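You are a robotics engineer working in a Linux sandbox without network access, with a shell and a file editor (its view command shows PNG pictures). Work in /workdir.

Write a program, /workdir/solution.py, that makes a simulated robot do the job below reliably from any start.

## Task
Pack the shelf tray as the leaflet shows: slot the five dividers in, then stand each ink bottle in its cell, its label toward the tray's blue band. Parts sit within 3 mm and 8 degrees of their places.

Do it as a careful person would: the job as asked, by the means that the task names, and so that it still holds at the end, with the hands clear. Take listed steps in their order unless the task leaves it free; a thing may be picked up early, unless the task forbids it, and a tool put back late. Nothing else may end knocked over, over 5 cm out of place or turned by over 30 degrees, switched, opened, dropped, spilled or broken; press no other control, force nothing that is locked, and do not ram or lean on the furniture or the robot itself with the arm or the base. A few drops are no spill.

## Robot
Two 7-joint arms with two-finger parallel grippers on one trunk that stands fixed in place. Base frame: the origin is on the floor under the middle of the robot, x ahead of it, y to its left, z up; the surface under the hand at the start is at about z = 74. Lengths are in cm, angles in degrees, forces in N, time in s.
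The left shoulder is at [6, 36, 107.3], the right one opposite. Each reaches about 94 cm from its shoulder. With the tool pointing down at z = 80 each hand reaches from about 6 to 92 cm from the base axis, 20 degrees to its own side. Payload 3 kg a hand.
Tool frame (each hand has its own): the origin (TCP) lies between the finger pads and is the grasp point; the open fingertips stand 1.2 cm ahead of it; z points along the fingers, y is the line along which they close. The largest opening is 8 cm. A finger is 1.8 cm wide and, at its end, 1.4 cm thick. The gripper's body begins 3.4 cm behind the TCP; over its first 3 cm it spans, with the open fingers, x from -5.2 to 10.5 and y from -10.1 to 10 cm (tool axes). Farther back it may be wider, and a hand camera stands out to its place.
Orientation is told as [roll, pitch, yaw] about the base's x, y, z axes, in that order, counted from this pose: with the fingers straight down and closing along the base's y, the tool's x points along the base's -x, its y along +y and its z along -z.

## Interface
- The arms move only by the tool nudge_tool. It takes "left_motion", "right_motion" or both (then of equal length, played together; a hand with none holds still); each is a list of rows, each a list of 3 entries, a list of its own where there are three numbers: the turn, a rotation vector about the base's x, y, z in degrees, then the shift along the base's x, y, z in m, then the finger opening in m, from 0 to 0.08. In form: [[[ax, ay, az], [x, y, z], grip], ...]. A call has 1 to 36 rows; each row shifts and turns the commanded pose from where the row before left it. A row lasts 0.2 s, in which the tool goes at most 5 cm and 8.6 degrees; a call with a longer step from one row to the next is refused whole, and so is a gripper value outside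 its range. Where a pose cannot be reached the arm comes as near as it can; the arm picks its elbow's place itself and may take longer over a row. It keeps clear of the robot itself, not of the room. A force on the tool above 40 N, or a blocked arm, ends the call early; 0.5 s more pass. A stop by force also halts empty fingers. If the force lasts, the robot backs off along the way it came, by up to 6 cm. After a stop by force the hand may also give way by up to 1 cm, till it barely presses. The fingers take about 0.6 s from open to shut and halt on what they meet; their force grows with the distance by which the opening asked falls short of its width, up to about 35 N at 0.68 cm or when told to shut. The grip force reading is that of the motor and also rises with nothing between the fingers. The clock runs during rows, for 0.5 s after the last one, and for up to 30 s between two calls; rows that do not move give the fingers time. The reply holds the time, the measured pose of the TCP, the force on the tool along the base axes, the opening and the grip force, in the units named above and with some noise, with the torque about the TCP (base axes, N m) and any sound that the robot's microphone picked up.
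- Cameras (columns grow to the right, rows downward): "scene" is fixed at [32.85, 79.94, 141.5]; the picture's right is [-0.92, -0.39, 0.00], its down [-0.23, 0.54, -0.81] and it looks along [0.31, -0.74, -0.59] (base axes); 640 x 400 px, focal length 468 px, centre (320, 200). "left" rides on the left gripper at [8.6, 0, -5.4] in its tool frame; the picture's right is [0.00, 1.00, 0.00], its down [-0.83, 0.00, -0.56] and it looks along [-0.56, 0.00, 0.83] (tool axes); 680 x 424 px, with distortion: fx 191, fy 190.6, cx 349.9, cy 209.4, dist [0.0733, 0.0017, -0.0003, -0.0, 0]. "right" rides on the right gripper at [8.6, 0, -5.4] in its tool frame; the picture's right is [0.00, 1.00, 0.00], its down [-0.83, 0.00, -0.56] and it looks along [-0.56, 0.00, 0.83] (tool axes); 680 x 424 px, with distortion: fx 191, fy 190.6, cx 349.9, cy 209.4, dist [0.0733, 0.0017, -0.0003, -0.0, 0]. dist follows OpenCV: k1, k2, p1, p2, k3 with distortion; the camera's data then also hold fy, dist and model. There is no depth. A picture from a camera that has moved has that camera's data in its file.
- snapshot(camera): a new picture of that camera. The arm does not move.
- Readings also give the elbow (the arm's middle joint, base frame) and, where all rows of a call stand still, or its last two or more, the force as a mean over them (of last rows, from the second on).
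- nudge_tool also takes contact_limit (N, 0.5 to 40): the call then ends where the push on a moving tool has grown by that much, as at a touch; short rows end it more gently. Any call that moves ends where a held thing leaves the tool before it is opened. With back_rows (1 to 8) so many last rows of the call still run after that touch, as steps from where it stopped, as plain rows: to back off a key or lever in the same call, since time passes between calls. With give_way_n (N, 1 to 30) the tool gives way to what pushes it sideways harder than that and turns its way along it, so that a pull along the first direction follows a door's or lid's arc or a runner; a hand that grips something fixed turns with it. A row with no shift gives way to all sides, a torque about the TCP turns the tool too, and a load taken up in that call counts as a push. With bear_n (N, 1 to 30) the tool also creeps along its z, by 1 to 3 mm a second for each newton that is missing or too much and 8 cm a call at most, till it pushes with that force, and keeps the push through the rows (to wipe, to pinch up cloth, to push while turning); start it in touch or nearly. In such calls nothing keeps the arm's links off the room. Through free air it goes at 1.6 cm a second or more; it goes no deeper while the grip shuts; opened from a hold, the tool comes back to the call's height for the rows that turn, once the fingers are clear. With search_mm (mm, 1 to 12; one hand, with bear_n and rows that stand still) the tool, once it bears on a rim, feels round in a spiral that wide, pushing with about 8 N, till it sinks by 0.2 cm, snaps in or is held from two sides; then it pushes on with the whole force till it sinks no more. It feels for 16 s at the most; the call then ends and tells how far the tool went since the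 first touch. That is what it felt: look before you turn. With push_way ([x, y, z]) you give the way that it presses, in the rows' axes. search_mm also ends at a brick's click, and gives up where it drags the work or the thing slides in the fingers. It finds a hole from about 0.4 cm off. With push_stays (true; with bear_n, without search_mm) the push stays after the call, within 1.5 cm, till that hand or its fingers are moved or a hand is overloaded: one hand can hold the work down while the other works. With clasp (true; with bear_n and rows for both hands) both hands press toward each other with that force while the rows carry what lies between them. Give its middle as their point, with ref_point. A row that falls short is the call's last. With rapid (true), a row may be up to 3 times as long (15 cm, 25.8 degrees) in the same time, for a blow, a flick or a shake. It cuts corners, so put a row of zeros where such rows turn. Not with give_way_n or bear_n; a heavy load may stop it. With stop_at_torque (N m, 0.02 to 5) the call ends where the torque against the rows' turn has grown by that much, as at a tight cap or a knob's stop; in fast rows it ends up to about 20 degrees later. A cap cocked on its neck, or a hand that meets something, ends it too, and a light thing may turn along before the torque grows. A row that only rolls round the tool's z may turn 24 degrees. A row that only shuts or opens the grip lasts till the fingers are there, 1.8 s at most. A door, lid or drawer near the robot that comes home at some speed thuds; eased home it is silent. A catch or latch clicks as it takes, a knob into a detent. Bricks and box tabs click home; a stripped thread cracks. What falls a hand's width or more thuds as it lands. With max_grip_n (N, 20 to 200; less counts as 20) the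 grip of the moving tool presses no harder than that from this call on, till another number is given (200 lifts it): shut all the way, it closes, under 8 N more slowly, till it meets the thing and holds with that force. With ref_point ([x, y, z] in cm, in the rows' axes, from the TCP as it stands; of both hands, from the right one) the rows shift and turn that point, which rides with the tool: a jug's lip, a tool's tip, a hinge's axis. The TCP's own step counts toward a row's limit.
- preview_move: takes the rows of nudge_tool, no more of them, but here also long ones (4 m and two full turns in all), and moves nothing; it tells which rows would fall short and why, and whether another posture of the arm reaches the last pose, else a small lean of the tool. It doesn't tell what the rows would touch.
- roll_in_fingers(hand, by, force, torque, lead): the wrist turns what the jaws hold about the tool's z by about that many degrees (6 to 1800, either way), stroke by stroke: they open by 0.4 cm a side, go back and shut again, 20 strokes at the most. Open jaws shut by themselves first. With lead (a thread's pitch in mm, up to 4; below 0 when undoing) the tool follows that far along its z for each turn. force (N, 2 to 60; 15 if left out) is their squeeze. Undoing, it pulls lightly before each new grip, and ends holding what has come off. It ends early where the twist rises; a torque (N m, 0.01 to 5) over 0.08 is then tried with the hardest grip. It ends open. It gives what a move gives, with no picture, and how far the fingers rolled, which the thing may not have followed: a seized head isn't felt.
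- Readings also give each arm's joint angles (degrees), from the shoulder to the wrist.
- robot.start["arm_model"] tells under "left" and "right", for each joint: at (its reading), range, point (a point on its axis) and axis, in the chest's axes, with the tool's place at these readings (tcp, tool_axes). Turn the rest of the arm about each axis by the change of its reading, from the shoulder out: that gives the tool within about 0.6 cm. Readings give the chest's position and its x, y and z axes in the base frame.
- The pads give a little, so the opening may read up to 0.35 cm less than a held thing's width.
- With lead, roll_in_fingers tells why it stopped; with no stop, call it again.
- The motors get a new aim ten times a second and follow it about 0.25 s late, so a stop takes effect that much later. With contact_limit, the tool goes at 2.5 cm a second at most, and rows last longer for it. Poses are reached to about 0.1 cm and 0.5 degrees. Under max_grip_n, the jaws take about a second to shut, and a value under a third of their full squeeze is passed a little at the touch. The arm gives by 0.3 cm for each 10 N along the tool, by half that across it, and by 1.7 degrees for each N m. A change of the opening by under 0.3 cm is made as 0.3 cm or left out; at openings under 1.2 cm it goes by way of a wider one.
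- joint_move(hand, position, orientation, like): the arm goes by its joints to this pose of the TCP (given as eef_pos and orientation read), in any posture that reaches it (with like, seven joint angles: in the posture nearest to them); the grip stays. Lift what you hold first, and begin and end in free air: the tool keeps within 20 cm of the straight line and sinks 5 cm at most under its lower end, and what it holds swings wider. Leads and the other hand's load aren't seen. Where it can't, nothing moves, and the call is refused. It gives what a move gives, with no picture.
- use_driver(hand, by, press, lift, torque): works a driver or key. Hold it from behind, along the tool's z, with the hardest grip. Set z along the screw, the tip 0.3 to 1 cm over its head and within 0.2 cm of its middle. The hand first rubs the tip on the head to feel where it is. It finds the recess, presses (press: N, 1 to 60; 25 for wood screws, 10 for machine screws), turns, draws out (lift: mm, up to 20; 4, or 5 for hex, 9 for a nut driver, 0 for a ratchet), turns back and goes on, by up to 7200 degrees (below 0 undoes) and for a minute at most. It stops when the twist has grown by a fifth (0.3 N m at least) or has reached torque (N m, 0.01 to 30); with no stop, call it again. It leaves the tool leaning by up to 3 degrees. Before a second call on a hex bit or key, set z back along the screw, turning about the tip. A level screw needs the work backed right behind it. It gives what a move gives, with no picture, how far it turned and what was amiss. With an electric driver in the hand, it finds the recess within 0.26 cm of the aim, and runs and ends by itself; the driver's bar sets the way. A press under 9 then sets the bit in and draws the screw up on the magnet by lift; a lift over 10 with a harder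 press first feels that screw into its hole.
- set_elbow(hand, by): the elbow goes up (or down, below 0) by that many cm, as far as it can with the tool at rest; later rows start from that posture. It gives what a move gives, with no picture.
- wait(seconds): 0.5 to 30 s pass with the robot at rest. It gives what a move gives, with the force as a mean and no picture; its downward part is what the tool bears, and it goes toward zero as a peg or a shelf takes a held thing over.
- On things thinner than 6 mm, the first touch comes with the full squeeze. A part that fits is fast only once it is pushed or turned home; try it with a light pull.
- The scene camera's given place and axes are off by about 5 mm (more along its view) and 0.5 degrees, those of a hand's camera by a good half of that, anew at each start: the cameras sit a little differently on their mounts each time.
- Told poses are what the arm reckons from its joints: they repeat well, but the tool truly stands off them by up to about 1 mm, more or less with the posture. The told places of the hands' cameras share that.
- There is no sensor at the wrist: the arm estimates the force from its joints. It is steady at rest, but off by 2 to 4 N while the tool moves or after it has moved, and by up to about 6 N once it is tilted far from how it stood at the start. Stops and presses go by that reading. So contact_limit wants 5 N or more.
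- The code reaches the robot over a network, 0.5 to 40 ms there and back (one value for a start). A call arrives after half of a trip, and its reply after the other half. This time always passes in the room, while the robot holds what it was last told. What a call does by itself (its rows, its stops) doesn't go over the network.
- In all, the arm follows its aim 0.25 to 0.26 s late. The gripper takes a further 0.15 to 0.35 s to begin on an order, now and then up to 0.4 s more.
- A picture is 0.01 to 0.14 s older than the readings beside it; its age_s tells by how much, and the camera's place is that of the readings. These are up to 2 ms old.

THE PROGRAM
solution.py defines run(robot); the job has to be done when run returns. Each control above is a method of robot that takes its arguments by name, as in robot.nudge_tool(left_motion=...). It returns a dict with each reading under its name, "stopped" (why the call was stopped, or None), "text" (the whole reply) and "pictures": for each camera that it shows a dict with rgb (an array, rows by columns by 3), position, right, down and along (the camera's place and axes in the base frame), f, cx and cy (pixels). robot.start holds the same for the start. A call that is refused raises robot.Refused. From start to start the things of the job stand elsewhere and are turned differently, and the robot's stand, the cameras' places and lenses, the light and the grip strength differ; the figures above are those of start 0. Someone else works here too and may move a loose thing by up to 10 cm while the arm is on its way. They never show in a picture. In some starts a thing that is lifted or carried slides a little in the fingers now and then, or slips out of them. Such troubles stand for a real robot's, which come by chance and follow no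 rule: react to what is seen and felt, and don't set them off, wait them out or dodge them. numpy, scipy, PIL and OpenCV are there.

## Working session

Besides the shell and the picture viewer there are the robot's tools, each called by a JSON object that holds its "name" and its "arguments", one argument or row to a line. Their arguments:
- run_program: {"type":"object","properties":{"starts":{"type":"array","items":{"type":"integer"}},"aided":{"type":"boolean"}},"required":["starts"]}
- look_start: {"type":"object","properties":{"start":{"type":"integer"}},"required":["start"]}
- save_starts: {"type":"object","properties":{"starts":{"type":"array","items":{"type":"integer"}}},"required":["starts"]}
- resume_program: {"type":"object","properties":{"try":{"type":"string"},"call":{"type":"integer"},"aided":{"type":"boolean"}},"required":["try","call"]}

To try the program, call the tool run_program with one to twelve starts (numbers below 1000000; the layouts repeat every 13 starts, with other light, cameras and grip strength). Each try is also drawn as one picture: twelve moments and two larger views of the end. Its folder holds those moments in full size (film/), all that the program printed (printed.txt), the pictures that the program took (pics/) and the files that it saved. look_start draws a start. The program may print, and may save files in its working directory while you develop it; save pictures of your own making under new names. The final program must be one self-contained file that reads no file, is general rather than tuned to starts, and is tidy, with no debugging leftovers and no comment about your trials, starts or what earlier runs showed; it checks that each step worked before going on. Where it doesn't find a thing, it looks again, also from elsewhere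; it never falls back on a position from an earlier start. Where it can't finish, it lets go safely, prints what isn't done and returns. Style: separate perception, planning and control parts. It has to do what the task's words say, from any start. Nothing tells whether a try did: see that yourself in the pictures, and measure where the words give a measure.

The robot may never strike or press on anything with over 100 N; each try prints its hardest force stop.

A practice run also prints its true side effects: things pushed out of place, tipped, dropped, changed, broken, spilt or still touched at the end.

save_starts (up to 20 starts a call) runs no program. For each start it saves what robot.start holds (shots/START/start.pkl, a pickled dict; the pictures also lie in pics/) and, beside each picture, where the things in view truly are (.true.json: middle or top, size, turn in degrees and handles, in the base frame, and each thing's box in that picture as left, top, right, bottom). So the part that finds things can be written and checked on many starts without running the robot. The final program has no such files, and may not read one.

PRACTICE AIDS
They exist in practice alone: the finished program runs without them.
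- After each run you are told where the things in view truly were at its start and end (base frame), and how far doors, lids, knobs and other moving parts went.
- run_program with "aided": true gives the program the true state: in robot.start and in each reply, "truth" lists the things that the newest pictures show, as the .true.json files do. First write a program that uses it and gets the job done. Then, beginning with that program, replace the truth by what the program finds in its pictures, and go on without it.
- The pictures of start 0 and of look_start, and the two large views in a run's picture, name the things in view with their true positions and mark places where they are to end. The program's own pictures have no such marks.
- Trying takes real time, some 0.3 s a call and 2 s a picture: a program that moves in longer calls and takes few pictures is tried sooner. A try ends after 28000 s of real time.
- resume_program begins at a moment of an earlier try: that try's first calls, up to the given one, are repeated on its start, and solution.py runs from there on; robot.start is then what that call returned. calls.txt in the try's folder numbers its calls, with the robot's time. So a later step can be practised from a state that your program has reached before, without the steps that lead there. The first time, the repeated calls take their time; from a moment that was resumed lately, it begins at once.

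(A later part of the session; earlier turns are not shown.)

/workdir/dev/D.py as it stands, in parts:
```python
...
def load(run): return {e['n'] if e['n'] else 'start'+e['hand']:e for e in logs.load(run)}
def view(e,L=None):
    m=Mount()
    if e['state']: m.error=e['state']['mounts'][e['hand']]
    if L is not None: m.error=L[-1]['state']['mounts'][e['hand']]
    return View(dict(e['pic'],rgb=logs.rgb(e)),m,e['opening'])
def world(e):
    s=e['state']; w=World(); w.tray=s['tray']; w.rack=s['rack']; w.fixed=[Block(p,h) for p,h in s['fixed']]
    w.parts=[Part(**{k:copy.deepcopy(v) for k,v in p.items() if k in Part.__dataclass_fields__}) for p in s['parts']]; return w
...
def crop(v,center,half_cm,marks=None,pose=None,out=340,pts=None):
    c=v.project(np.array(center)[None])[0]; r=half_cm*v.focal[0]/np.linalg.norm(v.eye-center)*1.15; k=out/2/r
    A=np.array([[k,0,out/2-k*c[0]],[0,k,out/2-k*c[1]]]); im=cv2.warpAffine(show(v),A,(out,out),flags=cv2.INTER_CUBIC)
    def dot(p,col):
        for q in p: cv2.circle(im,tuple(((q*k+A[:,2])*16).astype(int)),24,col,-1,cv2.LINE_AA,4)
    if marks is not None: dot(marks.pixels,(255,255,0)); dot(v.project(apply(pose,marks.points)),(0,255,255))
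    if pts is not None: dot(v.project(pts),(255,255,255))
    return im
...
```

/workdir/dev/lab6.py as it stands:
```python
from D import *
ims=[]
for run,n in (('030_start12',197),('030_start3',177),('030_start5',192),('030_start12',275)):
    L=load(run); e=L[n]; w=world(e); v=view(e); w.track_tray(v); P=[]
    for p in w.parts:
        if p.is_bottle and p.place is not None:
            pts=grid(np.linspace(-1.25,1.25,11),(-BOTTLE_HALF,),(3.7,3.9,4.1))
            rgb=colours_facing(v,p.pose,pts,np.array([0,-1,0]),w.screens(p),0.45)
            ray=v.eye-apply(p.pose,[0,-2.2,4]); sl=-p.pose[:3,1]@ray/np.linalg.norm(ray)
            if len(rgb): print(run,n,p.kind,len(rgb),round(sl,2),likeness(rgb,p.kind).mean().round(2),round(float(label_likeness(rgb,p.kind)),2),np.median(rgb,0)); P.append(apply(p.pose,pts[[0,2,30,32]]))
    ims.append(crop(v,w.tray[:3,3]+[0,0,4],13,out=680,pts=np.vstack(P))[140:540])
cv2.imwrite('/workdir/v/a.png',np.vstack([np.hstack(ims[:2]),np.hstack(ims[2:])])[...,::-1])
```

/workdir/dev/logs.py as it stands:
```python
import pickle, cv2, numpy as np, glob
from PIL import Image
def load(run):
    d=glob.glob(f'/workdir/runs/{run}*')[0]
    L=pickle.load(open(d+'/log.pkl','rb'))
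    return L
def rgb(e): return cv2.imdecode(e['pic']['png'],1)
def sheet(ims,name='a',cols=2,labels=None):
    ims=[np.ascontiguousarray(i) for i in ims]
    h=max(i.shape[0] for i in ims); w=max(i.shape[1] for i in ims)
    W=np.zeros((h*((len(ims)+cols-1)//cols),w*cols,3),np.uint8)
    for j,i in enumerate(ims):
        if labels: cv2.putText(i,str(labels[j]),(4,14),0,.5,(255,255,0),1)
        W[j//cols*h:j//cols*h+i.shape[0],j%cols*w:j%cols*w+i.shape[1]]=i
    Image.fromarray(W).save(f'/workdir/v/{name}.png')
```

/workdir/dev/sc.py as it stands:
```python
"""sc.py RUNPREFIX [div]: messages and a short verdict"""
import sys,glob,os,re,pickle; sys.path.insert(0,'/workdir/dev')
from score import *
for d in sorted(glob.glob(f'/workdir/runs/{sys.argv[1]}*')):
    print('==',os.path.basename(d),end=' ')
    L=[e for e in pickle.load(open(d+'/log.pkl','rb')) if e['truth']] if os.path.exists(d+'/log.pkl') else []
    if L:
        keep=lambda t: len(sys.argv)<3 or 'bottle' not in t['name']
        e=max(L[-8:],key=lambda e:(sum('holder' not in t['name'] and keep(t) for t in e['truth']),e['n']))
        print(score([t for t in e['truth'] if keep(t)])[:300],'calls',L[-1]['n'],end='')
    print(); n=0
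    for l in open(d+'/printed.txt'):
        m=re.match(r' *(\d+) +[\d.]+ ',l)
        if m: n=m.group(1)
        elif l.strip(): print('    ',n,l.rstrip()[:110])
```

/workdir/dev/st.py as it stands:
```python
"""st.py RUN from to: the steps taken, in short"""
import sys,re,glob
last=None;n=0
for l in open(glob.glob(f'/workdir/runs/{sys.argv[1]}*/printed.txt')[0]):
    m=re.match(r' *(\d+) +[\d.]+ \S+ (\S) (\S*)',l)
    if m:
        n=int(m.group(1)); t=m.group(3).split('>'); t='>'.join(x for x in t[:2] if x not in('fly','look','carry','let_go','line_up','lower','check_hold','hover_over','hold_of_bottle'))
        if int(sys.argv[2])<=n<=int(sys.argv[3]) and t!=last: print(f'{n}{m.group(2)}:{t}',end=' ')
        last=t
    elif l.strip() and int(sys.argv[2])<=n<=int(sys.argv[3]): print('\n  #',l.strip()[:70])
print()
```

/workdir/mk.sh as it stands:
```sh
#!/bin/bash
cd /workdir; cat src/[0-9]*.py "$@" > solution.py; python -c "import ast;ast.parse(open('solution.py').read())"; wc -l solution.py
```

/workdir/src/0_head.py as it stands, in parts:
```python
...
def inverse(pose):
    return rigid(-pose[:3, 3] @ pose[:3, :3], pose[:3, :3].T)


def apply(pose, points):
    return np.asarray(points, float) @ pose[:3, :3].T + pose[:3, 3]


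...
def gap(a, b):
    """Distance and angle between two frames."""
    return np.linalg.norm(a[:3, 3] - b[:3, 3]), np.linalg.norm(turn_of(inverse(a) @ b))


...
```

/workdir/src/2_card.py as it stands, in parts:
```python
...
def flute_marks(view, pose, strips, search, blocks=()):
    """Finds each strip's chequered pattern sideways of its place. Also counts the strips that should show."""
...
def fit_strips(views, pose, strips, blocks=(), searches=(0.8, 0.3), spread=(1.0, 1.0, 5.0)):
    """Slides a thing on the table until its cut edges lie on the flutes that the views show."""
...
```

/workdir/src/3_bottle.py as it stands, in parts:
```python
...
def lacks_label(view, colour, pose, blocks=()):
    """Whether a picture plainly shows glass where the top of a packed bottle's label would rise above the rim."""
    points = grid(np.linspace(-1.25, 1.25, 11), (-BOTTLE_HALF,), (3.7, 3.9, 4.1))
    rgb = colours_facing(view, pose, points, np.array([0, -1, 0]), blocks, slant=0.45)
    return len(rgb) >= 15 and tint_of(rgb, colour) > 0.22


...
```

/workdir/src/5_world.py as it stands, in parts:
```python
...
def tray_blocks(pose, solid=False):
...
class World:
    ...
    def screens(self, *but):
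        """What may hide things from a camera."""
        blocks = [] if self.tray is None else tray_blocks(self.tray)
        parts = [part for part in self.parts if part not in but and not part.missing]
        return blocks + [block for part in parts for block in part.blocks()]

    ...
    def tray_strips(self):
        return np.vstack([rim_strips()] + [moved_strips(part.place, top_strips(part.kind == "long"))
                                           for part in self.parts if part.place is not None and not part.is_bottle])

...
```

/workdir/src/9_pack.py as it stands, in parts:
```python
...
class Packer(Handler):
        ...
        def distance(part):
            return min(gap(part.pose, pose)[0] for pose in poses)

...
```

```bash
cd /workdir/dev && sed -i 's/tint_of(rgb, colour) > 0.22/tint_of(rgb, colour) > 0.25/' ../src/3_bottle.py && sed -e "s/(('030_start12',197).*275)):/(('020_start10',249),('020_start10',260),('020_start10',263),('020_start12',218)):/" lab6.py > lab9.py && python lab9.py | grep orange; python sc.py 020_start10
```

```text
020_start10 249 orange 33 0.56 0.24 0.0 [0.3  0.23 0.19]
020_start10 260 orange 33 0.46 0.81 0.0 [0.62 0.41 0.31]
020_start10 263 orange 33 0.6 1.0 0.0 [1.61 0.87 0.4 ]
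020_start12 218 orange 33 0.56 0.13 0.0 [0.45 0.36 0.31]
== 020_start10 15/15 worst 0.27 cm 2 deg ok calls 345
     0 PLAN {12: 0.9588810620171195, 9: 0.8729957220158058}
     192 DROP purple bottle at row 31 of 36
     193 Setback: the purple bottle slipped out of the fingers.
     255 DROP orange bottle at row 32 of 34
     256 Setback: the orange bottle slipped out of the fingers.
     345 The tray is packed.
     345 cpu 93
```

View /workdir/v/a.png

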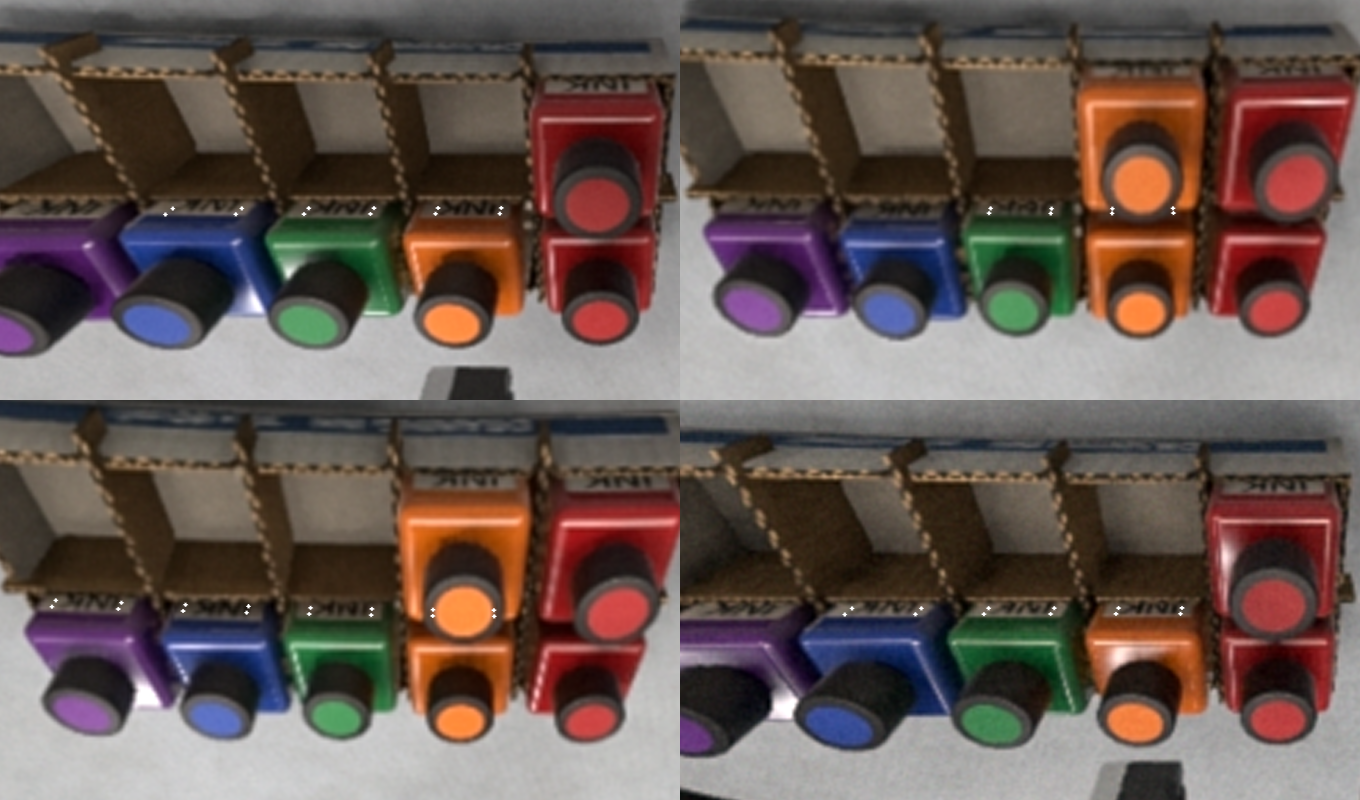

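```bash
cd /workdir && ./mk.sh dev/tail.py && python dev/lint.py
```

```text
2889 solution.py
undefined {}
unused []
attr? {'Y', 'STEP', 'X', 'CENTRE'}
```

{"name": "run_program", "arguments": {
  "starts": [182,183,184,185,186,187,188,189,190,191,193,218]
}}

```text
start 182: the program ran to its end; ended at 482 s after 262 calls; force stops 0; side effects: none; picture: runs/031_start182/film.png
truly, at the start (base frame, cm): shelf tray middle [59.3, 4.1, 76.0], turned -83.0 degrees; long divider middle [78.9, 36.9, 76.6], turned -72.0 degrees; short divider middle [67.6, 41.2, 76.6], turned 18.0 degrees; short divider middle [69.2, 35.9, 76.6], turned 18.0 degrees; short divider middle [70.9, 30.7, 76.6], turned 18.0 degrees; short divider middle [72.6, 25.4, 76.6], turned 18.0 degrees; red ink bottle middle [75.2, -21.6, 77.9], turned -103.0 degrees; red ink bottle middle [62.4, -16.4, 77.9], turned -10.0 degrees; orange ink bottle middle [75.8, 9.6, 77.9], turned 108.0 degrees; orange ink bottle middle [60.9, -24.7, 77.9], turned -79.0 degrees; green ink bottle middle [73.2, -13.3, 77.9], turned -37.0 degrees; green ink bottle middle [57.0, -38.9, 77.9], turned -81.0 degrees; blue ink bottle middle [83.8, -25.7, 77.9], turned -29.0 degrees; blue ink bottle middle [40.6, -25.6, 77.9], turned 84.0 degrees; purple ink bottle middle [70.5, -29.4, 77.9], turned -99.0 degrees; purple ink bottle middle [43.2, -0.4, 77.9], turned -149.0 degrees
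truly, at the end (base frame, cm): shelf tray middle [59.4, 4.5, 76.0], turned -84.0 degrees; long divider middle [59.4, 4.5, 76.2], turned -84.0 degrees; short divider middle [58.5, 11.9, 76.2], turned 6.0 degrees; short divider middle [59.2, 7.0, 76.2], turned 7.0 degrees; short divider middle [59.7, 2.0, 76.2], turned 7.0 degrees; short divider middle [60.2, -3.0, 76.2], turned 6.0 degrees; red ink bottle middle [60.8, 14.7, 78.3], turned -84.0 degrees; red ink bottle middle [55.8, 14.2, 78.3], turned -85.0 degrees; orange ink bottle middle [56.4, 9.1, 78.3], turned -84.0 degrees; orange ink bottle middle [61.3, 9.8, 78.3], turned -83.0 degrees; green ink bottle middle [56.9, 4.3, 78.3], turned -84.0 degrees; green ink bottle middle [61.9, 4.8, 78.3], turned -84.0 degrees; blue ink bottle middle [62.5, -0.2, 78.3], turned -84.0 degrees; blue ink bottle middle [57.5, -0.8, 78.3], turned -83.0 degrees; purple ink bottle middle [63.1, -5.1, 78.3], turned -84.0 degrees; purple ink bottle middle [58.0, -5.7, 78.3], turned -84.0 degrees

start 183: the program ran to its end; ended at 544 s after 293 calls; force stops 0; side effects: none; picture: runs/031_start183/film.png
truly, at the start (base frame, cm): shelf tray middle [68.1, 4.5, 76.0], turned -171.0 degrees; long divider middle [72.6, 26.7, 76.6], turned -113.0 degrees; short divider middle [66.8, 37.3, 76.6], turned -23.0 degrees; short divider middle [64.7, 32.2, 76.6], turned -23.0 degrees; short divider middle [62.5, 27.2, 76.6], turned -23.0 degrees; short divider middle [60.4, 22.1, 76.6], turned -23.0 degrees; red ink bottle middle [82.0, -21.1, 77.9], turned 5.0 degrees; red ink bottle middle [69.2, -38.8, 77.9], turned 120.0 degrees; orange ink bottle middle [55.7, -23.2, 77.9], turned -92.0 degrees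; orange ink bottle middle [67.5, -18.4, 77.9], turned -103.0 degrees; green ink bottle middle [40.9, -18.1, 77.9], turned 19.0 degrees; green ink bottle middle [50.1, -51.3, 77.9], turned 56.0 degrees; blue ink bottle middle [54.1, -13.4, 77.9], turned -177.0 degrees; blue ink bottle middle [78.1, -10.0, 77.9], turned 154.0 degrees; purple ink bottle middle [58.2, -49.6, 77.9], turned 95.0 degrees; purple ink bottle middle [93.4, -32.4, 77.9], turned -62.0 degrees
truly, at the end (base frame, cm): shelf tray middle [68.3, 4.5, 76.0], turned -171.0 degrees; long divider middle [68.4, 4.5, 76.2], turned 9.0 degrees; short divider middle [75.7, 5.7, 76.2], turned -81.0 degrees; short divider middle [70.8, 4.9, 76.2], turned -81.0 degrees; short divider middle [65.9, 4.1, 76.2], turned -81.0 degrees; short divider middle [60.9, 3.3, 76.2], turned -81.0 degrees; red ink bottle middle [77.7, 8.6, 78.3], turned -170.0 degrees; red ink bottle middle [78.7, 3.7, 78.3], turned -171.0 degrees; orange ink bottle middle [72.9, 7.8, 78.3], turned -171.0 degrees; orange ink bottle middle [73.6, 2.9, 78.3], turned -171.0 degrees; green ink bottle middle [68.1, 7.0, 78.3], turned -170.0 degrees; green ink bottle middle [68.9, 2.1, 78.3], turned -171.0 degrees; blue ink bottle middle [63.8, 1.2, 78.3], turned -169.0 degrees; blue ink bottle middle [63.1, 6.2, 78.3], turned -172.0 degrees; purple ink bottle middle [59.0, 0.5, 78.3], turned -171.0 degrees; purple ink bottle middle [58.1, 5.5, 78.3], turned -170.0 degrees

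start 184: the program ran to its end; ended at 527 s after 283 calls; force stops 0; side effects: none; picture: runs/031_start184/film.png
truly, at the start (base frame, cm): shelf tray middle [52.9, 9.7, 76.0], turned -9.0 degrees; long divider middle [67.4, 39.0, 76.6], turned -61.0 degrees; short divider middle [55.5, 41.0, 76.6], turned 29.0 degrees; short divider middle [58.2, 36.2, 76.6], turned 29.0 degrees; short divider middle [60.8, 31.4, 76.6], turned 29.0 degrees; short divider middle [63.5, 26.6, 76.6], turned 29.0 degrees; red ink bottle middle [50.3, -17.2, 77.9], turned -163.0 degrees; red ink bottle middle [90.8, -31.2, 77.9], turned 56.0 degrees; orange ink bottle middle [82.6, -10.9, 77.9], turned -41.0 degrees; orange ink bottle middle [67.5, -27.0, 77.9], turned 52.0 degrees; green ink bottle middle [74.5, 2.4, 77.9], turned -162.0 degrees; green ink bottle middle [82.9, -22.1, 77.9], turned -30.0 degrees; blue ink bottle middle [68.0, -5.5, 77.9], turned -64.0 degrees; blue ink bottle middle [41.4, -34.7, 77.9], turned 84.0 degrees; purple ink bottle middle [46.1, -8.0, 77.9], turned -2.0 degrees; purple ink bottle middle [73.6, -17.5, 77.9], turned -105.0 degrees
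truly, at the end (base frame, cm): shelf tray middle [52.3, 9.3, 76.0], turned -9.0 degrees; long divider middle [52.3, 9.4, 76.2], turned -9.0 degrees; short divider middle [44.9, 10.5, 76.2], turned -99.0 degrees; short divider middle [49.9, 9.7, 76.2], turned -99.0 degrees; short divider middle [54.8, 9.0, 76.2], turned -99.0 degrees; short divider middle [59.8, 8.2, 76.2], turned -99.0 degrees; red ink bottle middle [42.8, 13.3, 78.3], turned -8.0 degrees; red ink bottle middle [42.2, 8.3, 78.3], turned -8.0 degrees; orange ink bottle middle [47.0, 7.5, 78.3], turned -9.0 degrees; orange ink bottle middle [47.7, 12.5, 78.3], turned -9.0 degrees; green ink bottle middle [52.8, 11.9, 78.3], turned -9.0 degrees; green ink bottle middle [52.0, 6.8, 78.3], turned -9.0 degrees; blue ink bottle middle [57.7, 11.0, 78.3], turned -8.0 degrees; blue ink bottle middle [57.0, 6.2, 78.3], turned -12.0 degrees; purple ink bottle middle [61.9, 5.3, 78.3], turned -8.0 degrees; purple ink bottle middle [62.6, 10.3, 78.3], turned -9.0 degrees

start 185: the program ran to its end; ended at 525 s after 280 calls; force stops 0; side effects: none; picture: runs/031_start185/film.png
truly, at the start (base frame, cm): shelf tray middle [75.8, 4.7, 76.0], turned -89.0 degrees; long divider middle [77.7, 37.3, 76.6], turned -117.0 degrees; short divider middle [72.6, 48.3, 76.6], turned -27.0 degrees; short divider middle [70.1, 43.4, 76.6], turned -27.0 degrees; short divider middle [67.6, 38.5, 76.6], turned -27.0 degrees; short divider middle [65.1, 33.6, 76.6], turned -27.0 degrees; red ink bottle middle [68.9, -36.8, 77.9], turned -27.0 degrees; red ink bottle middle [51.3, -7.6, 77.9], turned 131.0 degrees; orange ink bottle middle [87.4, 8.9, 77.9], turned -84.0 degrees; orange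 ink bottle middle [62.6, -13.8, 77.9], turned 27.0 degrees; green ink bottle middle [89.2, -15.0, 77.9], turned 61.0 degrees; green ink bottle middle [69.6, -28.8, 77.9], turned 56.0 degrees; blue ink bottle middle [55.7, -23.1, 77.9], turned 173.0 degrees; blue ink bottle middle [84.5, -37.8, 77.9], turned 62.0 degrees; purple ink bottle middle [60.3, 3.6, 77.9], turned 65.0 degrees; purple ink bottle middle [81.6, -25.4, 77.9], turned 65.0 degrees
truly, at the end (base frame, cm): shelf tray middle [75.9, 5.0, 76.0], turned -89.0 degrees; long divider middle [75.9, 5.0, 76.2], turned -89.0 degrees; short divider middle [75.7, 12.6, 76.2], turned 1.0 degrees; short divider middle [75.8, 7.5, 76.2], turned 1.0 degrees; short divider middle [75.9, 2.6, 76.2], turned 1.0 degrees; short divider middle [76.0, -2.5, 76.2], turned 1.0 degrees; red ink bottle middle [73.1, 15.1, 78.3], turned -89.0 degrees; red ink bottle middle [78.1, 15.0, 78.3], turned -89.0 degrees; orange ink bottle middle [73.2, 10.0, 78.3], turned -88.0 degrees; orange ink bottle middle [78.3, 10.2, 78.3], turned -89.0 degrees; green ink bottle middle [73.3, 5.0, 78.3], turned -89.0 degrees; green ink bottle middle [78.4, 5.1, 78.3], turned -89.0 degrees; blue ink bottle middle [78.4, 0.0, 78.3], turned -87.0 degrees; blue ink bottle middle [73.6, -0.1, 78.3], turned -89.0 degrees; purple ink bottle middle [78.5, -4.8, 78.3], turned -89.0 degrees; purple ink bottle middle [73.5, -5.0, 78.3], turned -88.0 degrees

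start 186: the program ran to its end; ended at 527 s after 281 calls; force stops 0; side effects: none; picture: runs/031_start186/film.png
truly, at the start (base frame, cm): shelf tray middle [55.5, 13.1, 76.0], turned 99.0 degrees; long divider middle [83.2, 49.1, 76.6], turned -61.0 degrees; short divider middle [71.3, 51.1, 76.6], turned 29.0 degrees; short divider middle [73.9, 46.2, 76.6], turned 29.0 degrees; short divider middle [76.6, 41.4, 76.6], turned 29.0 degrees; short divider middle [79.2, 36.6, 76.6], turned 29.0 degrees; red ink bottle middle [88.8, -14.5, 77.9], turned 160.0 degrees; red ink bottle middle [81.2, -5.7, 77.9], turned -3.0 degrees; orange ink bottle middle [73.7, 25.8, 77.9], turned 3.0 degrees; orange ink bottle middle [58.9, -15.2, 77.9], turned 97.0 degrees; green ink bottle middle [84.5, 20.7, 77.9], turned 145.0 degrees; green ink bottle middle [72.0, -19.7, 77.9], turned -171.0 degrees; blue ink bottle middle [77.1, 8.8, 77.9], turned -179.0 degrees; blue ink bottle middle [69.1, -30.8, 77.9], turned 63.0 degrees; purple ink bottle middle [81.3, -13.8, 77.9], turned 143.0 degrees; purple ink bottle middle [60.9, -7.1, 77.9], turned 72.0 degrees
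truly, at the end (base frame, cm): shelf tray middle [55.6, 13.6, 76.0], turned 99.0 degrees; long divider middle [55.6, 13.7, 76.2], turned -81.0 degrees; short divider middle [56.8, 6.3, 76.2], turned 9.0 degrees; short divider middle [56.0, 11.2, 76.2], turned 10.0 degrees; short divider middle [55.2, 16.1, 76.2], turned 9.0 degrees; short divider middle [54.4, 21.0, 76.2], turned 9.0 degrees; red ink bottle middle [59.6, 4.3, 78.3], turned 103.0 degrees; red ink bottle middle [54.9, 3.4, 78.3], turned 99.0 degrees; orange ink bottle middle [59.0, 9.3, 78.3], turned 100.0 degrees; orange ink bottle middle [54.0, 8.3, 78.3], turned 99.0 degrees; green ink bottle middle [53.2, 13.4, 78.3], turned 99.0 degrees; green ink bottle middle [58.0, 14.1, 78.3], turned 100.0 degrees; blue ink bottle middle [52.4, 18.3, 78.3], turned 99.0 degrees; blue ink bottle middle [57.4, 19.0, 78.3], turned 99.0 degrees; purple ink bottle middle [56.4, 23.9, 78.3], turned 99.0 degrees; purple ink bottle middle [51.5, 23.2, 78.3], turned 100.0 degrees

start 187: the program ran to its end; ended at 571 s after 302 calls; force stops 0; side effects: none; picture: runs/031_start187/film.png
truly, at the start (base frame, cm): shelf tray middle [75.0, -0.2, 76.0], turned -176.0 degrees; long divider middle [84.2, 31.1, 76.6], turned -100.0 degrees; short divider middle [76.2, 40.2, 76.6], turned -10.0 degrees; short divider middle [75.2, 34.8, 76.6], turned -10.0 degrees; short divider middle [74.2, 29.4, 76.6], turned -10.0 degrees; short divider middle [73.3, 24.0, 76.6], turned -10.0 degrees; red ink bottle middle [80.2, -35.3, 77.9], turned -89.0 degrees; red ink bottle middle [91.5, -28.5, 77.9], turned 138.0 degrees; orange ink bottle middle [75.6, -14.6, 77.9], turned -39.0 degrees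; orange ink bottle middle [60.5, -11.8, 77.9], turned -90.0 degrees; green ink bottle middle [52.7, -16.6, 77.9], turned 95.0 degrees; green ink bottle middle [45.1, -23.8, 77.9], turned 61.0 degrees; blue ink bottle middle [54.6, -0.7, 77.9], turned -143.0 degrees; blue ink bottle middle [84.3, -45.2, 77.9], turned 139.0 degrees; purple ink bottle middle [81.2, -24.9, 77.9], turned -126.0 degrees; purple ink bottle middle [51.0, -38.5, 77.9], turned -1.0 degrees
truly, at the end (base frame, cm): shelf tray middle [75.4, -0.3, 76.0], turned -175.0 degrees; long divider middle [75.4, -0.3, 76.2], turned 5.0 degrees; short divider middle [77.9, 0.0, 76.2], turned -85.0 degrees; short divider middle [73.0, -0.5, 76.2], turned -85.0 degrees; short divider middle [68.0, -1.0, 76.2], turned -85.0 degrees; short divider middle [82.9, 0.4, 76.2], turned -85.0 degrees; red ink bottle middle [85.6, -1.8, 78.3], turned -174.0 degrees; red ink bottle middle [85.1, 3.0, 78.3], turned -175.0 degrees; orange ink bottle middle [80.2, 2.7, 78.3], turned -174.0 degrees; orange ink bottle middle [80.8, -2.3, 78.3], turned -174.0 degrees; green ink bottle middle [75.3, 2.1, 78.3], turned -174.0 degrees; green ink bottle middle [75.8, -2.8, 78.3], turned -176.0 degrees; blue ink bottle middle [70.7, -3.3, 78.3], turned -174.0 degrees; blue ink bottle middle [70.3, 1.7, 78.3], turned -175.0 degrees; purple ink bottle middle [65.8, -3.6, 78.3], turned -174.0 degrees; purple ink bottle middle [65.3, 1.3, 78.3], turned -176.0 degrees

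start 188: the program ran to its end; ended at 558 s after 298 calls; force stops 0; side effects: none; picture: runs/031_start188/film.png
truly, at the start (base frame, cm): shelf tray middle [50.0, 10.0, 76.0], turned -17.0 degrees; long divider middle [73.0, 33.1, 76.6], turned -115.0 degrees; short divider middle [67.6, 43.9, 76.6], turned -25.0 degrees; short divider middle [65.3, 38.9, 76.6], turned -25.0 degrees; short divider middle [62.9, 34.0, 76.6], turned -25.0 degrees; short divider middle [60.5, 29.0, 76.6], turned -25.0 degrees; red ink bottle middle [85.3, -28.3, 77.9], turned 148.0 degrees; red ink bottle middle [75.3, -34.2, 77.9], turned -36.0 degrees; orange ink bottle middle [81.7, 7.6, 77.9], turned -124.0 degrees; orange ink bottle middle [66.3, -3.7, 77.9], turned 108.0 degrees; green ink bottle middle [72.5, -11.5, 77.9], turned -97.0 degrees; green ink bottle middle [63.0, -27.1, 77.9], turned -25.0 degrees; blue ink bottle middle [57.5, -14.1, 77.9], turned 103.0 degrees; blue ink bottle middle [81.0, -10.5, 77.9], turned -47.0 degrees; purple ink bottle middle [71.2, 12.1, 77.9], turned 108.0 degrees; purple ink bottle middle [54.5, -3.4, 77.9], turned 134.0 degrees
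truly, at the end (base frame, cm): shelf tray middle [49.8, 10.0, 76.0], turned -18.0 degrees; long divider middle [49.8, 10.0, 76.2], turned -18.0 degrees; short divider middle [42.7, 12.3, 76.2], turned -108.0 degrees; short divider middle [47.4, 10.8, 76.2], turned -108.0 degrees; short divider middle [52.2, 9.2, 76.2], turned -109.0 degrees; short divider middle [56.9, 7.6, 76.2], turned -108.0 degrees; red ink bottle middle [39.6, 10.7, 78.3], turned -17.0 degrees; red ink bottle middle [41.2, 15.4, 78.3], turned -19.0 degrees; orange ink bottle middle [45.9, 13.9, 78.3], turned -19.0 degrees; orange ink bottle middle [44.4, 9.1, 78.3], turned -18.0 degrees; green ink bottle middle [50.7, 12.3, 78.3], turned -19.0 degrees; green ink bottle middle [49.1, 7.5, 78.3], turned -19.0 degrees; blue ink bottle middle [55.4, 10.8, 78.3], turned -18.0 degrees; blue ink bottle middle [53.8, 6.0, 78.3], turned -18.0 degrees; purple ink bottle middle [58.6, 4.4, 78.3], turned -19.0 degrees; purple ink bottle middle [60.1, 9.1, 78.3], turned -18.0 degrees

start 189: the program ran to its end; ended at 472 s after 260 calls; force stops 0; side effects: none; picture: runs/031_start189/film.png
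truly, at the start (base frame, cm): shelf tray middle [60.8, 5.1, 76.0], turned -85.0 degrees; long divider middle [63.7, 42.7, 76.6], turned -59.0 degrees; short divider middle [51.7, 44.2, 76.6], turned 31.0 degrees; short divider middle [54.6, 39.5, 76.6], turned 31.0 degrees; short divider middle [57.4, 34.8, 76.6], turned 31.0 degrees; short divider middle [60.3, 30.1, 76.6], turned 31.0 degrees; red ink bottle middle [73.8, -15.8, 77.9], turned 15.0 degrees; red ink bottle middle [79.9, 4.6, 77.9], turned -111.0 degrees; orange ink bottle middle [49.3, 5.3, 77.9], turned -156.0 degrees; orange ink bottle middle [45.7, -7.0, 77.9], turned 161.0 degrees; green ink bottle middle [61.0, -14.3, 77.9], turned 164.0 degrees; green ink bottle middle [62.0, -21.5, 77.9], turned -70.0 degrees; blue ink bottle middle [80.4, -24.2, 77.9], turned 93.0 degrees; blue ink bottle middle [47.8, -41.7, 77.9], turned -59.0 degrees; purple ink bottle middle [80.9, -40.2, 77.9], turned -32.0 degrees; purple ink bottle middle [72.7, -24.1, 77.9], turned 55.0 degrees
truly, at the end (base frame, cm): shelf tray middle [60.7, 4.7, 76.0], turned -85.0 degrees; long divider middle [60.7, 4.7, 76.2], turned -85.0 degrees; short divider middle [60.1, 12.2, 76.2], turned 5.0 degrees; short divider middle [60.5, 7.2, 76.2], turned 5.0 degrees; short divider middle [60.9, 2.2, 76.2], turned 5.0 degrees; short divider middle [61.3, -2.8, 76.2], turned 5.0 degrees; red ink bottle middle [62.4, 14.9, 78.3], turned -85.0 degrees; red ink bottle middle [57.4, 14.4, 78.3], turned -86.0 degrees; orange ink bottle middle [62.8, 10.0, 78.3], turned -85.0 degrees; orange ink bottle middle [57.7, 9.4, 78.3], turned -86.0 degrees; green ink bottle middle [58.1, 4.5, 78.3], turned -86.0 degrees; green ink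 bottle middle [63.2, 5.0, 78.3], turned -85.0 degrees; blue ink bottle middle [58.7, -0.5, 78.3], turned -85.0 degrees; blue ink bottle middle [63.5, -0.1, 78.3], turned -85.0 degrees; purple ink bottle middle [64.0, -5.1, 78.3], turned -85.0 degrees; purple ink bottle middle [59.0, -5.4, 78.3], turned -85.0 degrees

start 190: the program ran to its end; ended at 467 s after 253 calls; force stops 0; side effects: none; picture: runs/031_start190/film.png
truly, at the start (base frame, cm): shelf tray middle [60.3, 7.2, 76.0], turned -154.0 degrees; long divider middle [78.0, 39.7, 76.6], turned -114.0 degrees; short divider middle [72.4, 50.5, 76.6], turned -24.0 degrees; short divider middle [70.1, 45.4, 76.6], turned -24.0 degrees; short divider middle [67.9, 40.4, 76.6], turned -24.0 degrees; short divider middle [65.6, 35.4, 76.6], turned -24.0 degrees; red ink bottle middle [74.2, 22.4, 77.9], turned -19.0 degrees; red ink bottle middle [71.7, -19.0, 77.9], turned 146.0 degrees; orange ink bottle middle [80.4, 5.3, 77.9], turned -170.0 degrees; orange ink bottle middle [77.3, -8.1, 77.9], turned 123.0 degrees; green ink bottle middle [86.5, -11.2, 77.9], turned -48.0 degrees; green ink bottle middle [89.8, -18.8, 77.9], turned -104.0 degrees; blue ink bottle middle [72.0, -27.3, 77.9], turned 137.0 degrees; blue ink bottle middle [76.0, -36.2, 77.9], turned -129.0 degrees; purple ink bottle middle [48.2, -8.1, 77.9], turned 15.0 degrees; purple ink bottle middle [66.2, -36.3, 77.9], turned -99.0 degrees
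truly, at the end (base frame, cm): shelf tray middle [60.8, 7.3, 76.0], turned -154.0 degrees; long divider middle [60.8, 7.3, 76.2], turned -154.0 degrees; short divider middle [67.6, 10.6, 76.2], turned -64.0 degrees; short divider middle [63.0, 8.4, 76.2], turned -64.0 degrees; short divider middle [58.5, 6.3, 76.2], turned -65.0 degrees; short divider middle [54.0, 4.1, 76.2], turned -64.0 degrees; red ink bottle middle [71.0, 9.4, 78.3], turned -155.0 degrees; red ink bottle middle [68.9, 13.8, 78.3], turned -154.0 degrees; orange ink bottle middle [66.4, 7.3, 78.3], turned -152.0 degrees; orange ink bottle middle [64.3, 11.8, 78.3], turned -155.0 degrees; green ink bottle middle [61.9, 5.0, 78.3], turned -155.0 degrees; green ink bottle middle [59.7, 9.6, 78.3], turned -154.0 degrees; blue ink bottle middle [55.2, 7.3, 78.3], turned -154.0 degrees; blue ink bottle middle [57.2, 2.8, 78.3], turned -155.0 degrees; purple ink bottle middle [50.7, 5.2, 78.3], turned -153.0 degrees; purple ink bottle middle [52.8, 0.7, 78.3], turned -155.0 degrees

start 191: the program ran to its end; ended at 554 s after 306 calls; force stops 0; side effects: none; picture: runs/031_start191/film.png
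truly, at the start (base frame, cm): shelf tray middle [57.1, 5.7, 76.0], turned 175.0 degrees; long divider middle [70.5, 30.8, 76.6], turned -103.0 degrees; short divider middle [63.0, 40.2, 76.6], turned -13.0 degrees; short divider middle [61.7, 34.9, 76.6], turned -13.0 degrees; short divider middle [60.4, 29.5, 76.6], turned -13.0 degrees; short divider middle [59.2, 24.2, 76.6], turned -13.0 degrees; red ink bottle middle [45.7, -16.7, 77.9], turned 144.0 degrees; red ink bottle middle [60.9, -25.7, 77.9], turned 71.0 degrees; orange ink bottle middle [55.7, -12.4, 77.9], turned 81.0 degrees; orange ink bottle middle [78.1, -2.2, 77.9], turned -108.0 degrees; green ink bottle middle [68.2, -36.2, 77.9], turned 151.0 degrees; green ink bottle middle [79.1, -26.2, 77.9], turned 77.0 degrees; blue ink bottle middle [80.5, -18.5, 77.9], turned 138.0 degrees; blue ink bottle middle [90.2, -27.0, 77.9], turned 25.0 degrees; purple ink bottle middle [93.5, -38.7, 77.9], turned 41.0 degrees; purple ink bottle middle [78.7, -35.3, 77.9], turned -103.0 degrees
truly, at the end (base frame, cm): shelf tray middle [57.4, 5.8, 76.0], turned 175.0 degrees; long divider middle [57.5, 5.8, 76.2], turned -5.0 degrees; short divider middle [65.0, 5.2, 76.2], turned -95.0 degrees; short divider middle [60.0, 5.6, 76.2], turned -95.0 degrees; short divider middle [55.0, 6.0, 76.2], turned -95.0 degrees; short divider middle [50.0, 6.5, 76.2], turned -95.0 degrees; red ink bottle middle [67.3, 2.5, 78.3], turned 175.0 degrees; red ink bottle middle [67.6, 7.3, 78.3], turned 175.0 degrees; orange ink bottle middle [62.3, 2.9, 78.3], turned 175.0 degrees; orange ink bottle middle [62.8, 7.8, 78.3], turned 175.0 degrees; green ink bottle middle [57.2, 3.4, 78.3], turned 177.0 degrees;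 green ink bottle middle [57.7, 8.3, 78.3], turned 176.0 degrees; blue ink bottle middle [52.4, 3.8, 78.3], turned 175.0 degrees; blue ink bottle middle [52.7, 8.7, 78.3], turned 175.0 degrees; purple ink bottle middle [47.9, 9.3, 78.3], turned 174.0 degrees; purple ink bottle middle [47.3, 4.2, 78.3], turned 176.0 degrees

start 193: the program ran to its end; ended at 602 s after 318 calls; force stops 0; side effects: none; picture: runs/031_start193/film.png
truly, at the start (base frame, cm): shelf tray middle [65.0, 8.8, 76.0], turned 3.0 degrees; long divider middle [76.3, 32.4, 76.6], turned -114.0 degrees; short divider middle [70.8, 43.2, 76.6], turned -24.0 degrees; short divider middle [68.5, 38.2, 76.6], turned -24.0 degrees; short divider middle [66.2, 33.2, 76.6], turned -24.0 degrees; short divider middle [63.9, 28.2, 76.6], turned -24.0 degrees; red ink bottle middle [72.2, -22.3, 77.9], turned -81.0 degrees; red ink bottle middle [49.6, -13.3, 77.9], turned -57.0 degrees; orange ink bottle middle [45.3, 5.0, 77.9], turned 155.0 degrees; orange ink bottle middle [73.1, -11.5, 77.9], turned 110.0 degrees; green ink bottle middle [84.1, 12.5, 77.9], turned -133.0 degrees; green ink bottle middle [67.1, -37.0, 77.9], turned -3.0 degrees; blue ink bottle middle [85.2, -23.6, 77.9], turned 107.0 degrees; blue ink bottle middle [61.2, -5.1, 77.9], turned -140.0 degrees; purple ink bottle middle [82.7, -7.9, 77.9], turned 138.0 degrees; purple ink bottle middle [50.2, -30.5, 77.9], turned 121.0 degrees
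truly, at the end (base frame, cm): shelf tray middle [65.0, 8.3, 76.0], turned 1.0 degrees; long divider middle [65.0, 8.3, 76.2], turned 1.0 degrees; short divider middle [57.5, 8.1, 76.2], turned -89.0 degrees; short divider middle [62.5, 8.2, 76.2], turned -89.0 degrees; short divider middle [67.5, 8.3, 76.2], turned -89.0 degrees; short divider middle [72.4, 8.5, 76.2], turned -88.0 degrees; red ink bottle middle [55.2, 5.5, 78.3], turned 2.0 degrees; red ink bottle middle [55.1, 10.6, 78.3], turned 0.0 degrees; orange ink bottle middle [60.1, 5.6, 78.3], turned 1.0 degrees; orange ink bottle middle [60.0, 10.7, 78.3], turned 2.0 degrees; green ink bottle middle [65.0, 5.7, 78.3], turned 0.0 degrees; green ink bottle middle [65.0, 10.8, 78.3], turned -1.0 degrees; blue ink bottle middle [70.1, 5.8, 78.3], turned 1.0 degrees; blue ink bottle middle [69.9, 10.8, 78.3], turned 1.0 degrees; purple ink bottle middle [75.1, 6.0, 78.3], turned 2.0 degrees; purple ink bottle middle [74.9, 11.0, 78.3], turned 3.0 degrees

start 218: the program ran to its end; ended at 650 s after 322 calls; force stops 0; side effects: none; picture: runs/031_start218/film.png
truly, at the start (base frame, cm): shelf tray middle [54.0, 7.8, 76.0], turned 70.0 degrees; long divider middle [82.4, 36.0, 76.6], turned -97.0 degrees; short divider middle [74.0, 44.6, 76.6], turned -7.0 degrees; short divider middle [73.3, 39.2, 76.6], turned -7.0 degrees; short divider middle [72.6, 33.7, 76.6], turned -7.0 degrees; short divider middle [71.8, 28.3, 76.6], turned -7.0 degrees; red ink bottle middle [52.8, -33.8, 77.9], turned -42.0 degrees; red ink bottle middle [65.5, -34.4, 77.9], turned -82.0 degrees; orange ink bottle middle [76.0, 5.6, 77.9], turned 93.0 degrees; orange ink bottle middle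 [83.6, -16.0, 77.9], turned -75.0 degrees; green ink bottle middle [50.2, -20.3, 77.9], turned 139.0 degrees; green ink bottle middle [66.8, -17.6, 77.9], turned 156.0 degrees; blue ink bottle middle [68.8, -8.0, 77.9], turned 88.0 degrees; blue ink bottle middle [78.1, -30.5, 77.9], turned 115.0 degrees; purple ink bottle middle [57.9, -10.0, 77.9], turned -96.0 degrees; purple ink bottle middle [74.8, -18.5, 77.9], turned -95.0 degrees
truly, at the end (base frame, cm): shelf tray middle [54.1, 7.9, 76.0], turned 69.0 degrees; long divider middle [54.1, 7.9, 76.2], turned -111.0 degrees; short divider middle [51.4, 0.9, 76.2], turned 159.0 degrees; short divider middle [53.2, 5.6, 76.2], turned -21.0 degrees; short divider middle [55.0, 10.2, 76.2], turned -21.0 degrees; short divider middle [56.8, 14.9, 76.2], turned -21.0 degrees; red ink bottle middle [48.3, -0.4, 78.3], turned 68.0 degrees; red ink bottle middle [52.9, -2.3, 78.3], turned 69.0 degrees; orange ink bottle middle [50.1, 4.2, 78.3], turned 70.0 degrees; orange ink bottle middle [54.7, 2.5, 78.3], turned 69.0 degrees; green ink bottle middle [51.9, 8.8, 78.3], turned 69.0 degrees; green ink bottle middle [56.5, 7.1, 78.3], turned 70.0 degrees; blue ink bottle middle [53.7, 13.5, 78.3], turned 68.0 degrees; blue ink bottle middle [58.3, 11.7, 78.3], turned 70.0 degrees; purple ink bottle middle [60.1, 16.4, 78.3], turned 69.0 degrees; purple ink bottle middle [55.4, 18.2, 78.3], turned 70.0 degrees
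```

```bash
cd /workdir && python dev/sc.py 031; for d in runs/031*; do echo -n "$(grep -c 'inspect_labels>look' $d/printed.txt) "; done; echo; python dev/st.py 031_start218 1 330
```

```text
== 031_start182 
     262 The tray is packed.
     262 cpu 64
== 031_start183 
     289 Setback: the tray is not where it was.
     293 The tray is packed.
     293 cpu 66
== 031_start184 
     283 The tray is packed.
     283 cpu 62
== 031_start185 
     280 The tray is packed.
     280 cpu 70
== 031_start186 
     116 Setback: the fingers did not get the red bottle.
     281 The tray is packed.
     281 cpu 65
== 031_start187 
     277 Setback: the purple bottle is not where it was.
     302 The tray is packed.
     302 cpu 75
== 031_start188 
     130 Setback: the orange bottle slipped out of the fingers.
     218 Setback: the red bottle is not where it was.
     298 The tray is packed.
     298 cpu 69
== 031_start189 
     255 Setback: the tray is not where it was.
     260 The tray is packed.
     260 cpu 62
== 031_start190 
     253 The tray is packed.
     253 cpu 61
== 031_start191 
     141 Setback: the green bottle slipped out of the fingers.
     306 The tray is packed.
     306 cpu 70
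== 031_start193 
     229 Setback: the green bottle slipped out of the fingers.
     286 Setback: the purple bottle slipped out of the fingers.
     318 The tray is packed.
     318 cpu 76
== 031_start218 
     70 Setback: the short divider slipped out of the fingers.
     322 The tray is packed.
     322 cpu 105
2 2 2 2 2 2 2 2 2 2 2 2 
1r:survey 2l:survey>sweep 17r:survey>find_tray 31l:survey>find_rack 35l:survey>find_band 38l:take 44l:slide_in_rack 48l:take 54l:pack 61l:inspect 63l:take 70l:pack 
  # Setback: the short divider slipped out of the fingers.
71l:empty_hand 74l: 75l:locate>search_round 84l:pick_up_divider>take 90l:pick_up_divider>hand_over 99r:pick_up_divider>set_aside 106r:locate>search_round 114r:take 120r:pack 127r:take 135l:pack 142l:take 148l:pack 155l:take 161l:pack 168l:inspect 171l:take 178r:pack 185r:take 193l:pack 200l:take 206l:pack 213l:read_label>use 214r:read_label 216r:take 222r:pack 229r:take 235r:pack 243r:inspect 245r:inspect_labels 247r:take 254r:pack 262r:take 268r:pack 275r:take 281r:pack 288r:take 294r:pack 301r:take 307r:pack 314r:inspect 318r:inspect_labels 321r:finish 
  # The tray is packed.

  # cpu 105
```

```bash
cd /workdir/dev && cat > lab10.py <<'EOF'
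from D import *
ims=[]
for d in sorted(glob.glob('/workdir/runs/03[01]*')):
    run=os.path.basename(d); L=load(run)
    for n,e in L.items():
        if e['kind']=='snap' and 'inspect_labels' in e['tag']:
            w=world(e); v=view(e); strips,scr=w.tray_strips(),w.screens()
            fit=fit_strips([v],w.tray,strips,scr,(0.7,0.3),(0.3,0.3,1.0))
            m,c=flute_marks(v,w.tray,strips,0.3,scr)
            print(run,n,'share %.2f'%fit.share,fit.count,'gap',np.round(gap(fit.pose,w.tray),2),'found',len(m.points),'dist %.0f'%tray_blocks(w.tray,True)[0].distance(v.eye), apply(inverse(w.tray),v.eye).round(0))
            if fit.share<0.3: ims.append(crop(v,w.tray[:3,3]+[0,0,4],13,m,w.tray,out=680)[140:540])
cv2.imwrite('/workdir/v/a.png',np.hstack(ims[:2])[...,::-1])
EOF
python lab10.py
```

```text
030_start12 197 share 0.81 16 gap [0.   0.35] found 13 dist 16 [ -3. -16.  16.]
030_start12 275 share 0.33 6 gap [0.13 0.11] found 2 dist 16 [ -3. -16.  16.]
030_start12 311 share 0.67 6 gap [0.06 0.01] found 4 dist 16 [ -3. -16.  16.]
030_start3 177 share 0.93 14 gap [0.05 0.35] found 14 dist 16 [ -0. -16.  16.]
030_start3 337 share 0.20 5 gap [0.02 0.03] found 1 dist 16 [ -0. -16.  16.]
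030_start3 378 share 0.00 5 gap [0. 0.] found 0 dist 16 [ -0. -16.  16.]
030_start5 192 share 0.69 16 gap [0.05 0.17] found 11 dist 15 [  7. -15.  16.]
030_start5 318 share 0.71 7 gap [0.06 0.06] found 5 dist 15 [  7. -15.  16.]
030_start5 377 share 0.86 7 gap [0.15 0.04] found 5 dist 15 [  7. -15.  16.]
031_start182 179 share 0.93 15 gap [0.06 0.02] found 14 dist 16 [ -2. -17.  16.]
031_start182 259 share 0.86 7 gap [0.04 0.01] found 5 dist 16 [ -2. -16.  16.]
031_start183 189 share 0.73 15 gap [0.03 0.19] found 10 dist 14 [ 11. -12.  16.]
031_start183 289 share 0.17 6 gap [0.24 0.47] found 1 dist 20 [  1. -19.  18.]
031_start184 189 share 1.00 15 gap [0.02 0.1 ] found 15 dist 16 [ -1. -16.  16.]
031_start184 281 share 0.60 5 gap [0.05 0.17] found 3 dist 16 [ -1. -16.  16.]
031_start185 189 share 0.88 17 gap [0.1  0.53] found 16 dist 16 [ -1. -16.  16.]
031_start185 277 share 0.40 5 gap [0.02 0.28] found 2 dist 16 [ -1. -16.  16.]
031_start186 202 share 0.93 14 gap [0.05 0.25] found 13 dist 16 [  3. -16.  16.]
031_start186 278 share 0.57 7 gap [0.   0.02] found 4 dist 15 [ -8. -14.  16.]
031_start187 197 share 0.92 12 gap [0.08 0.65] found 11 dist 19 [  2. -19.  18.]
031_start187 300 share 0.67 6 gap [0.14 0.29] found 5 dist 19 [  2. -19.  18.]
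031_start188 200 share 0.87 15 gap [0.04 0.11] found 13 dist 16 [  2. -16.  16.]
031_start188 296 share 0.43 7 gap [0.05 0.1 ] found 3 dist 14 [ -8. -14.  16.]
031_start189 179 share 0.86 14 gap [0.08 0.  ] found 11 dist 16 [ -1. -16.  16.]
031_start189 255 share 0.17 6 gap [0.01 0.01] found 1 dist 16 [ -1. -17.  16.]
031_start190 179 share 0.81 16 gap [0.02 0.15] found 13 dist 15 [  7. -14.  16.]
031_start190 251 share 0.86 7 gap [0.01 0.06] found 6 dist 15 [  7. -14.  16.]
031_start191 202 share 0.91 11 gap [0.12 0.12] found 11 dist 20 [ -2. -19.  18.]
031_start191 304 share 0.50 6 gap [0.15 0.17] found 3 dist 20 [ -2. -19.  18.]
031_start193 193 share 1.00 14 gap [0.05 0.15] found 13 dist 16 [ -3. -16.  16.]
031_start193 316 share 0.57 7 gap [0.08 0.05] found 4 dist 15 [ -8. -14.  16.]
031_start218 246 share 0.79 14 gap [0.02 0.08] found 12 dist 16 [  0. -16.  15.]
031_start218 320 share 0.80 5 gap [0.01 0.02] found 4 dist 16 [  0. -16.  15.]
```

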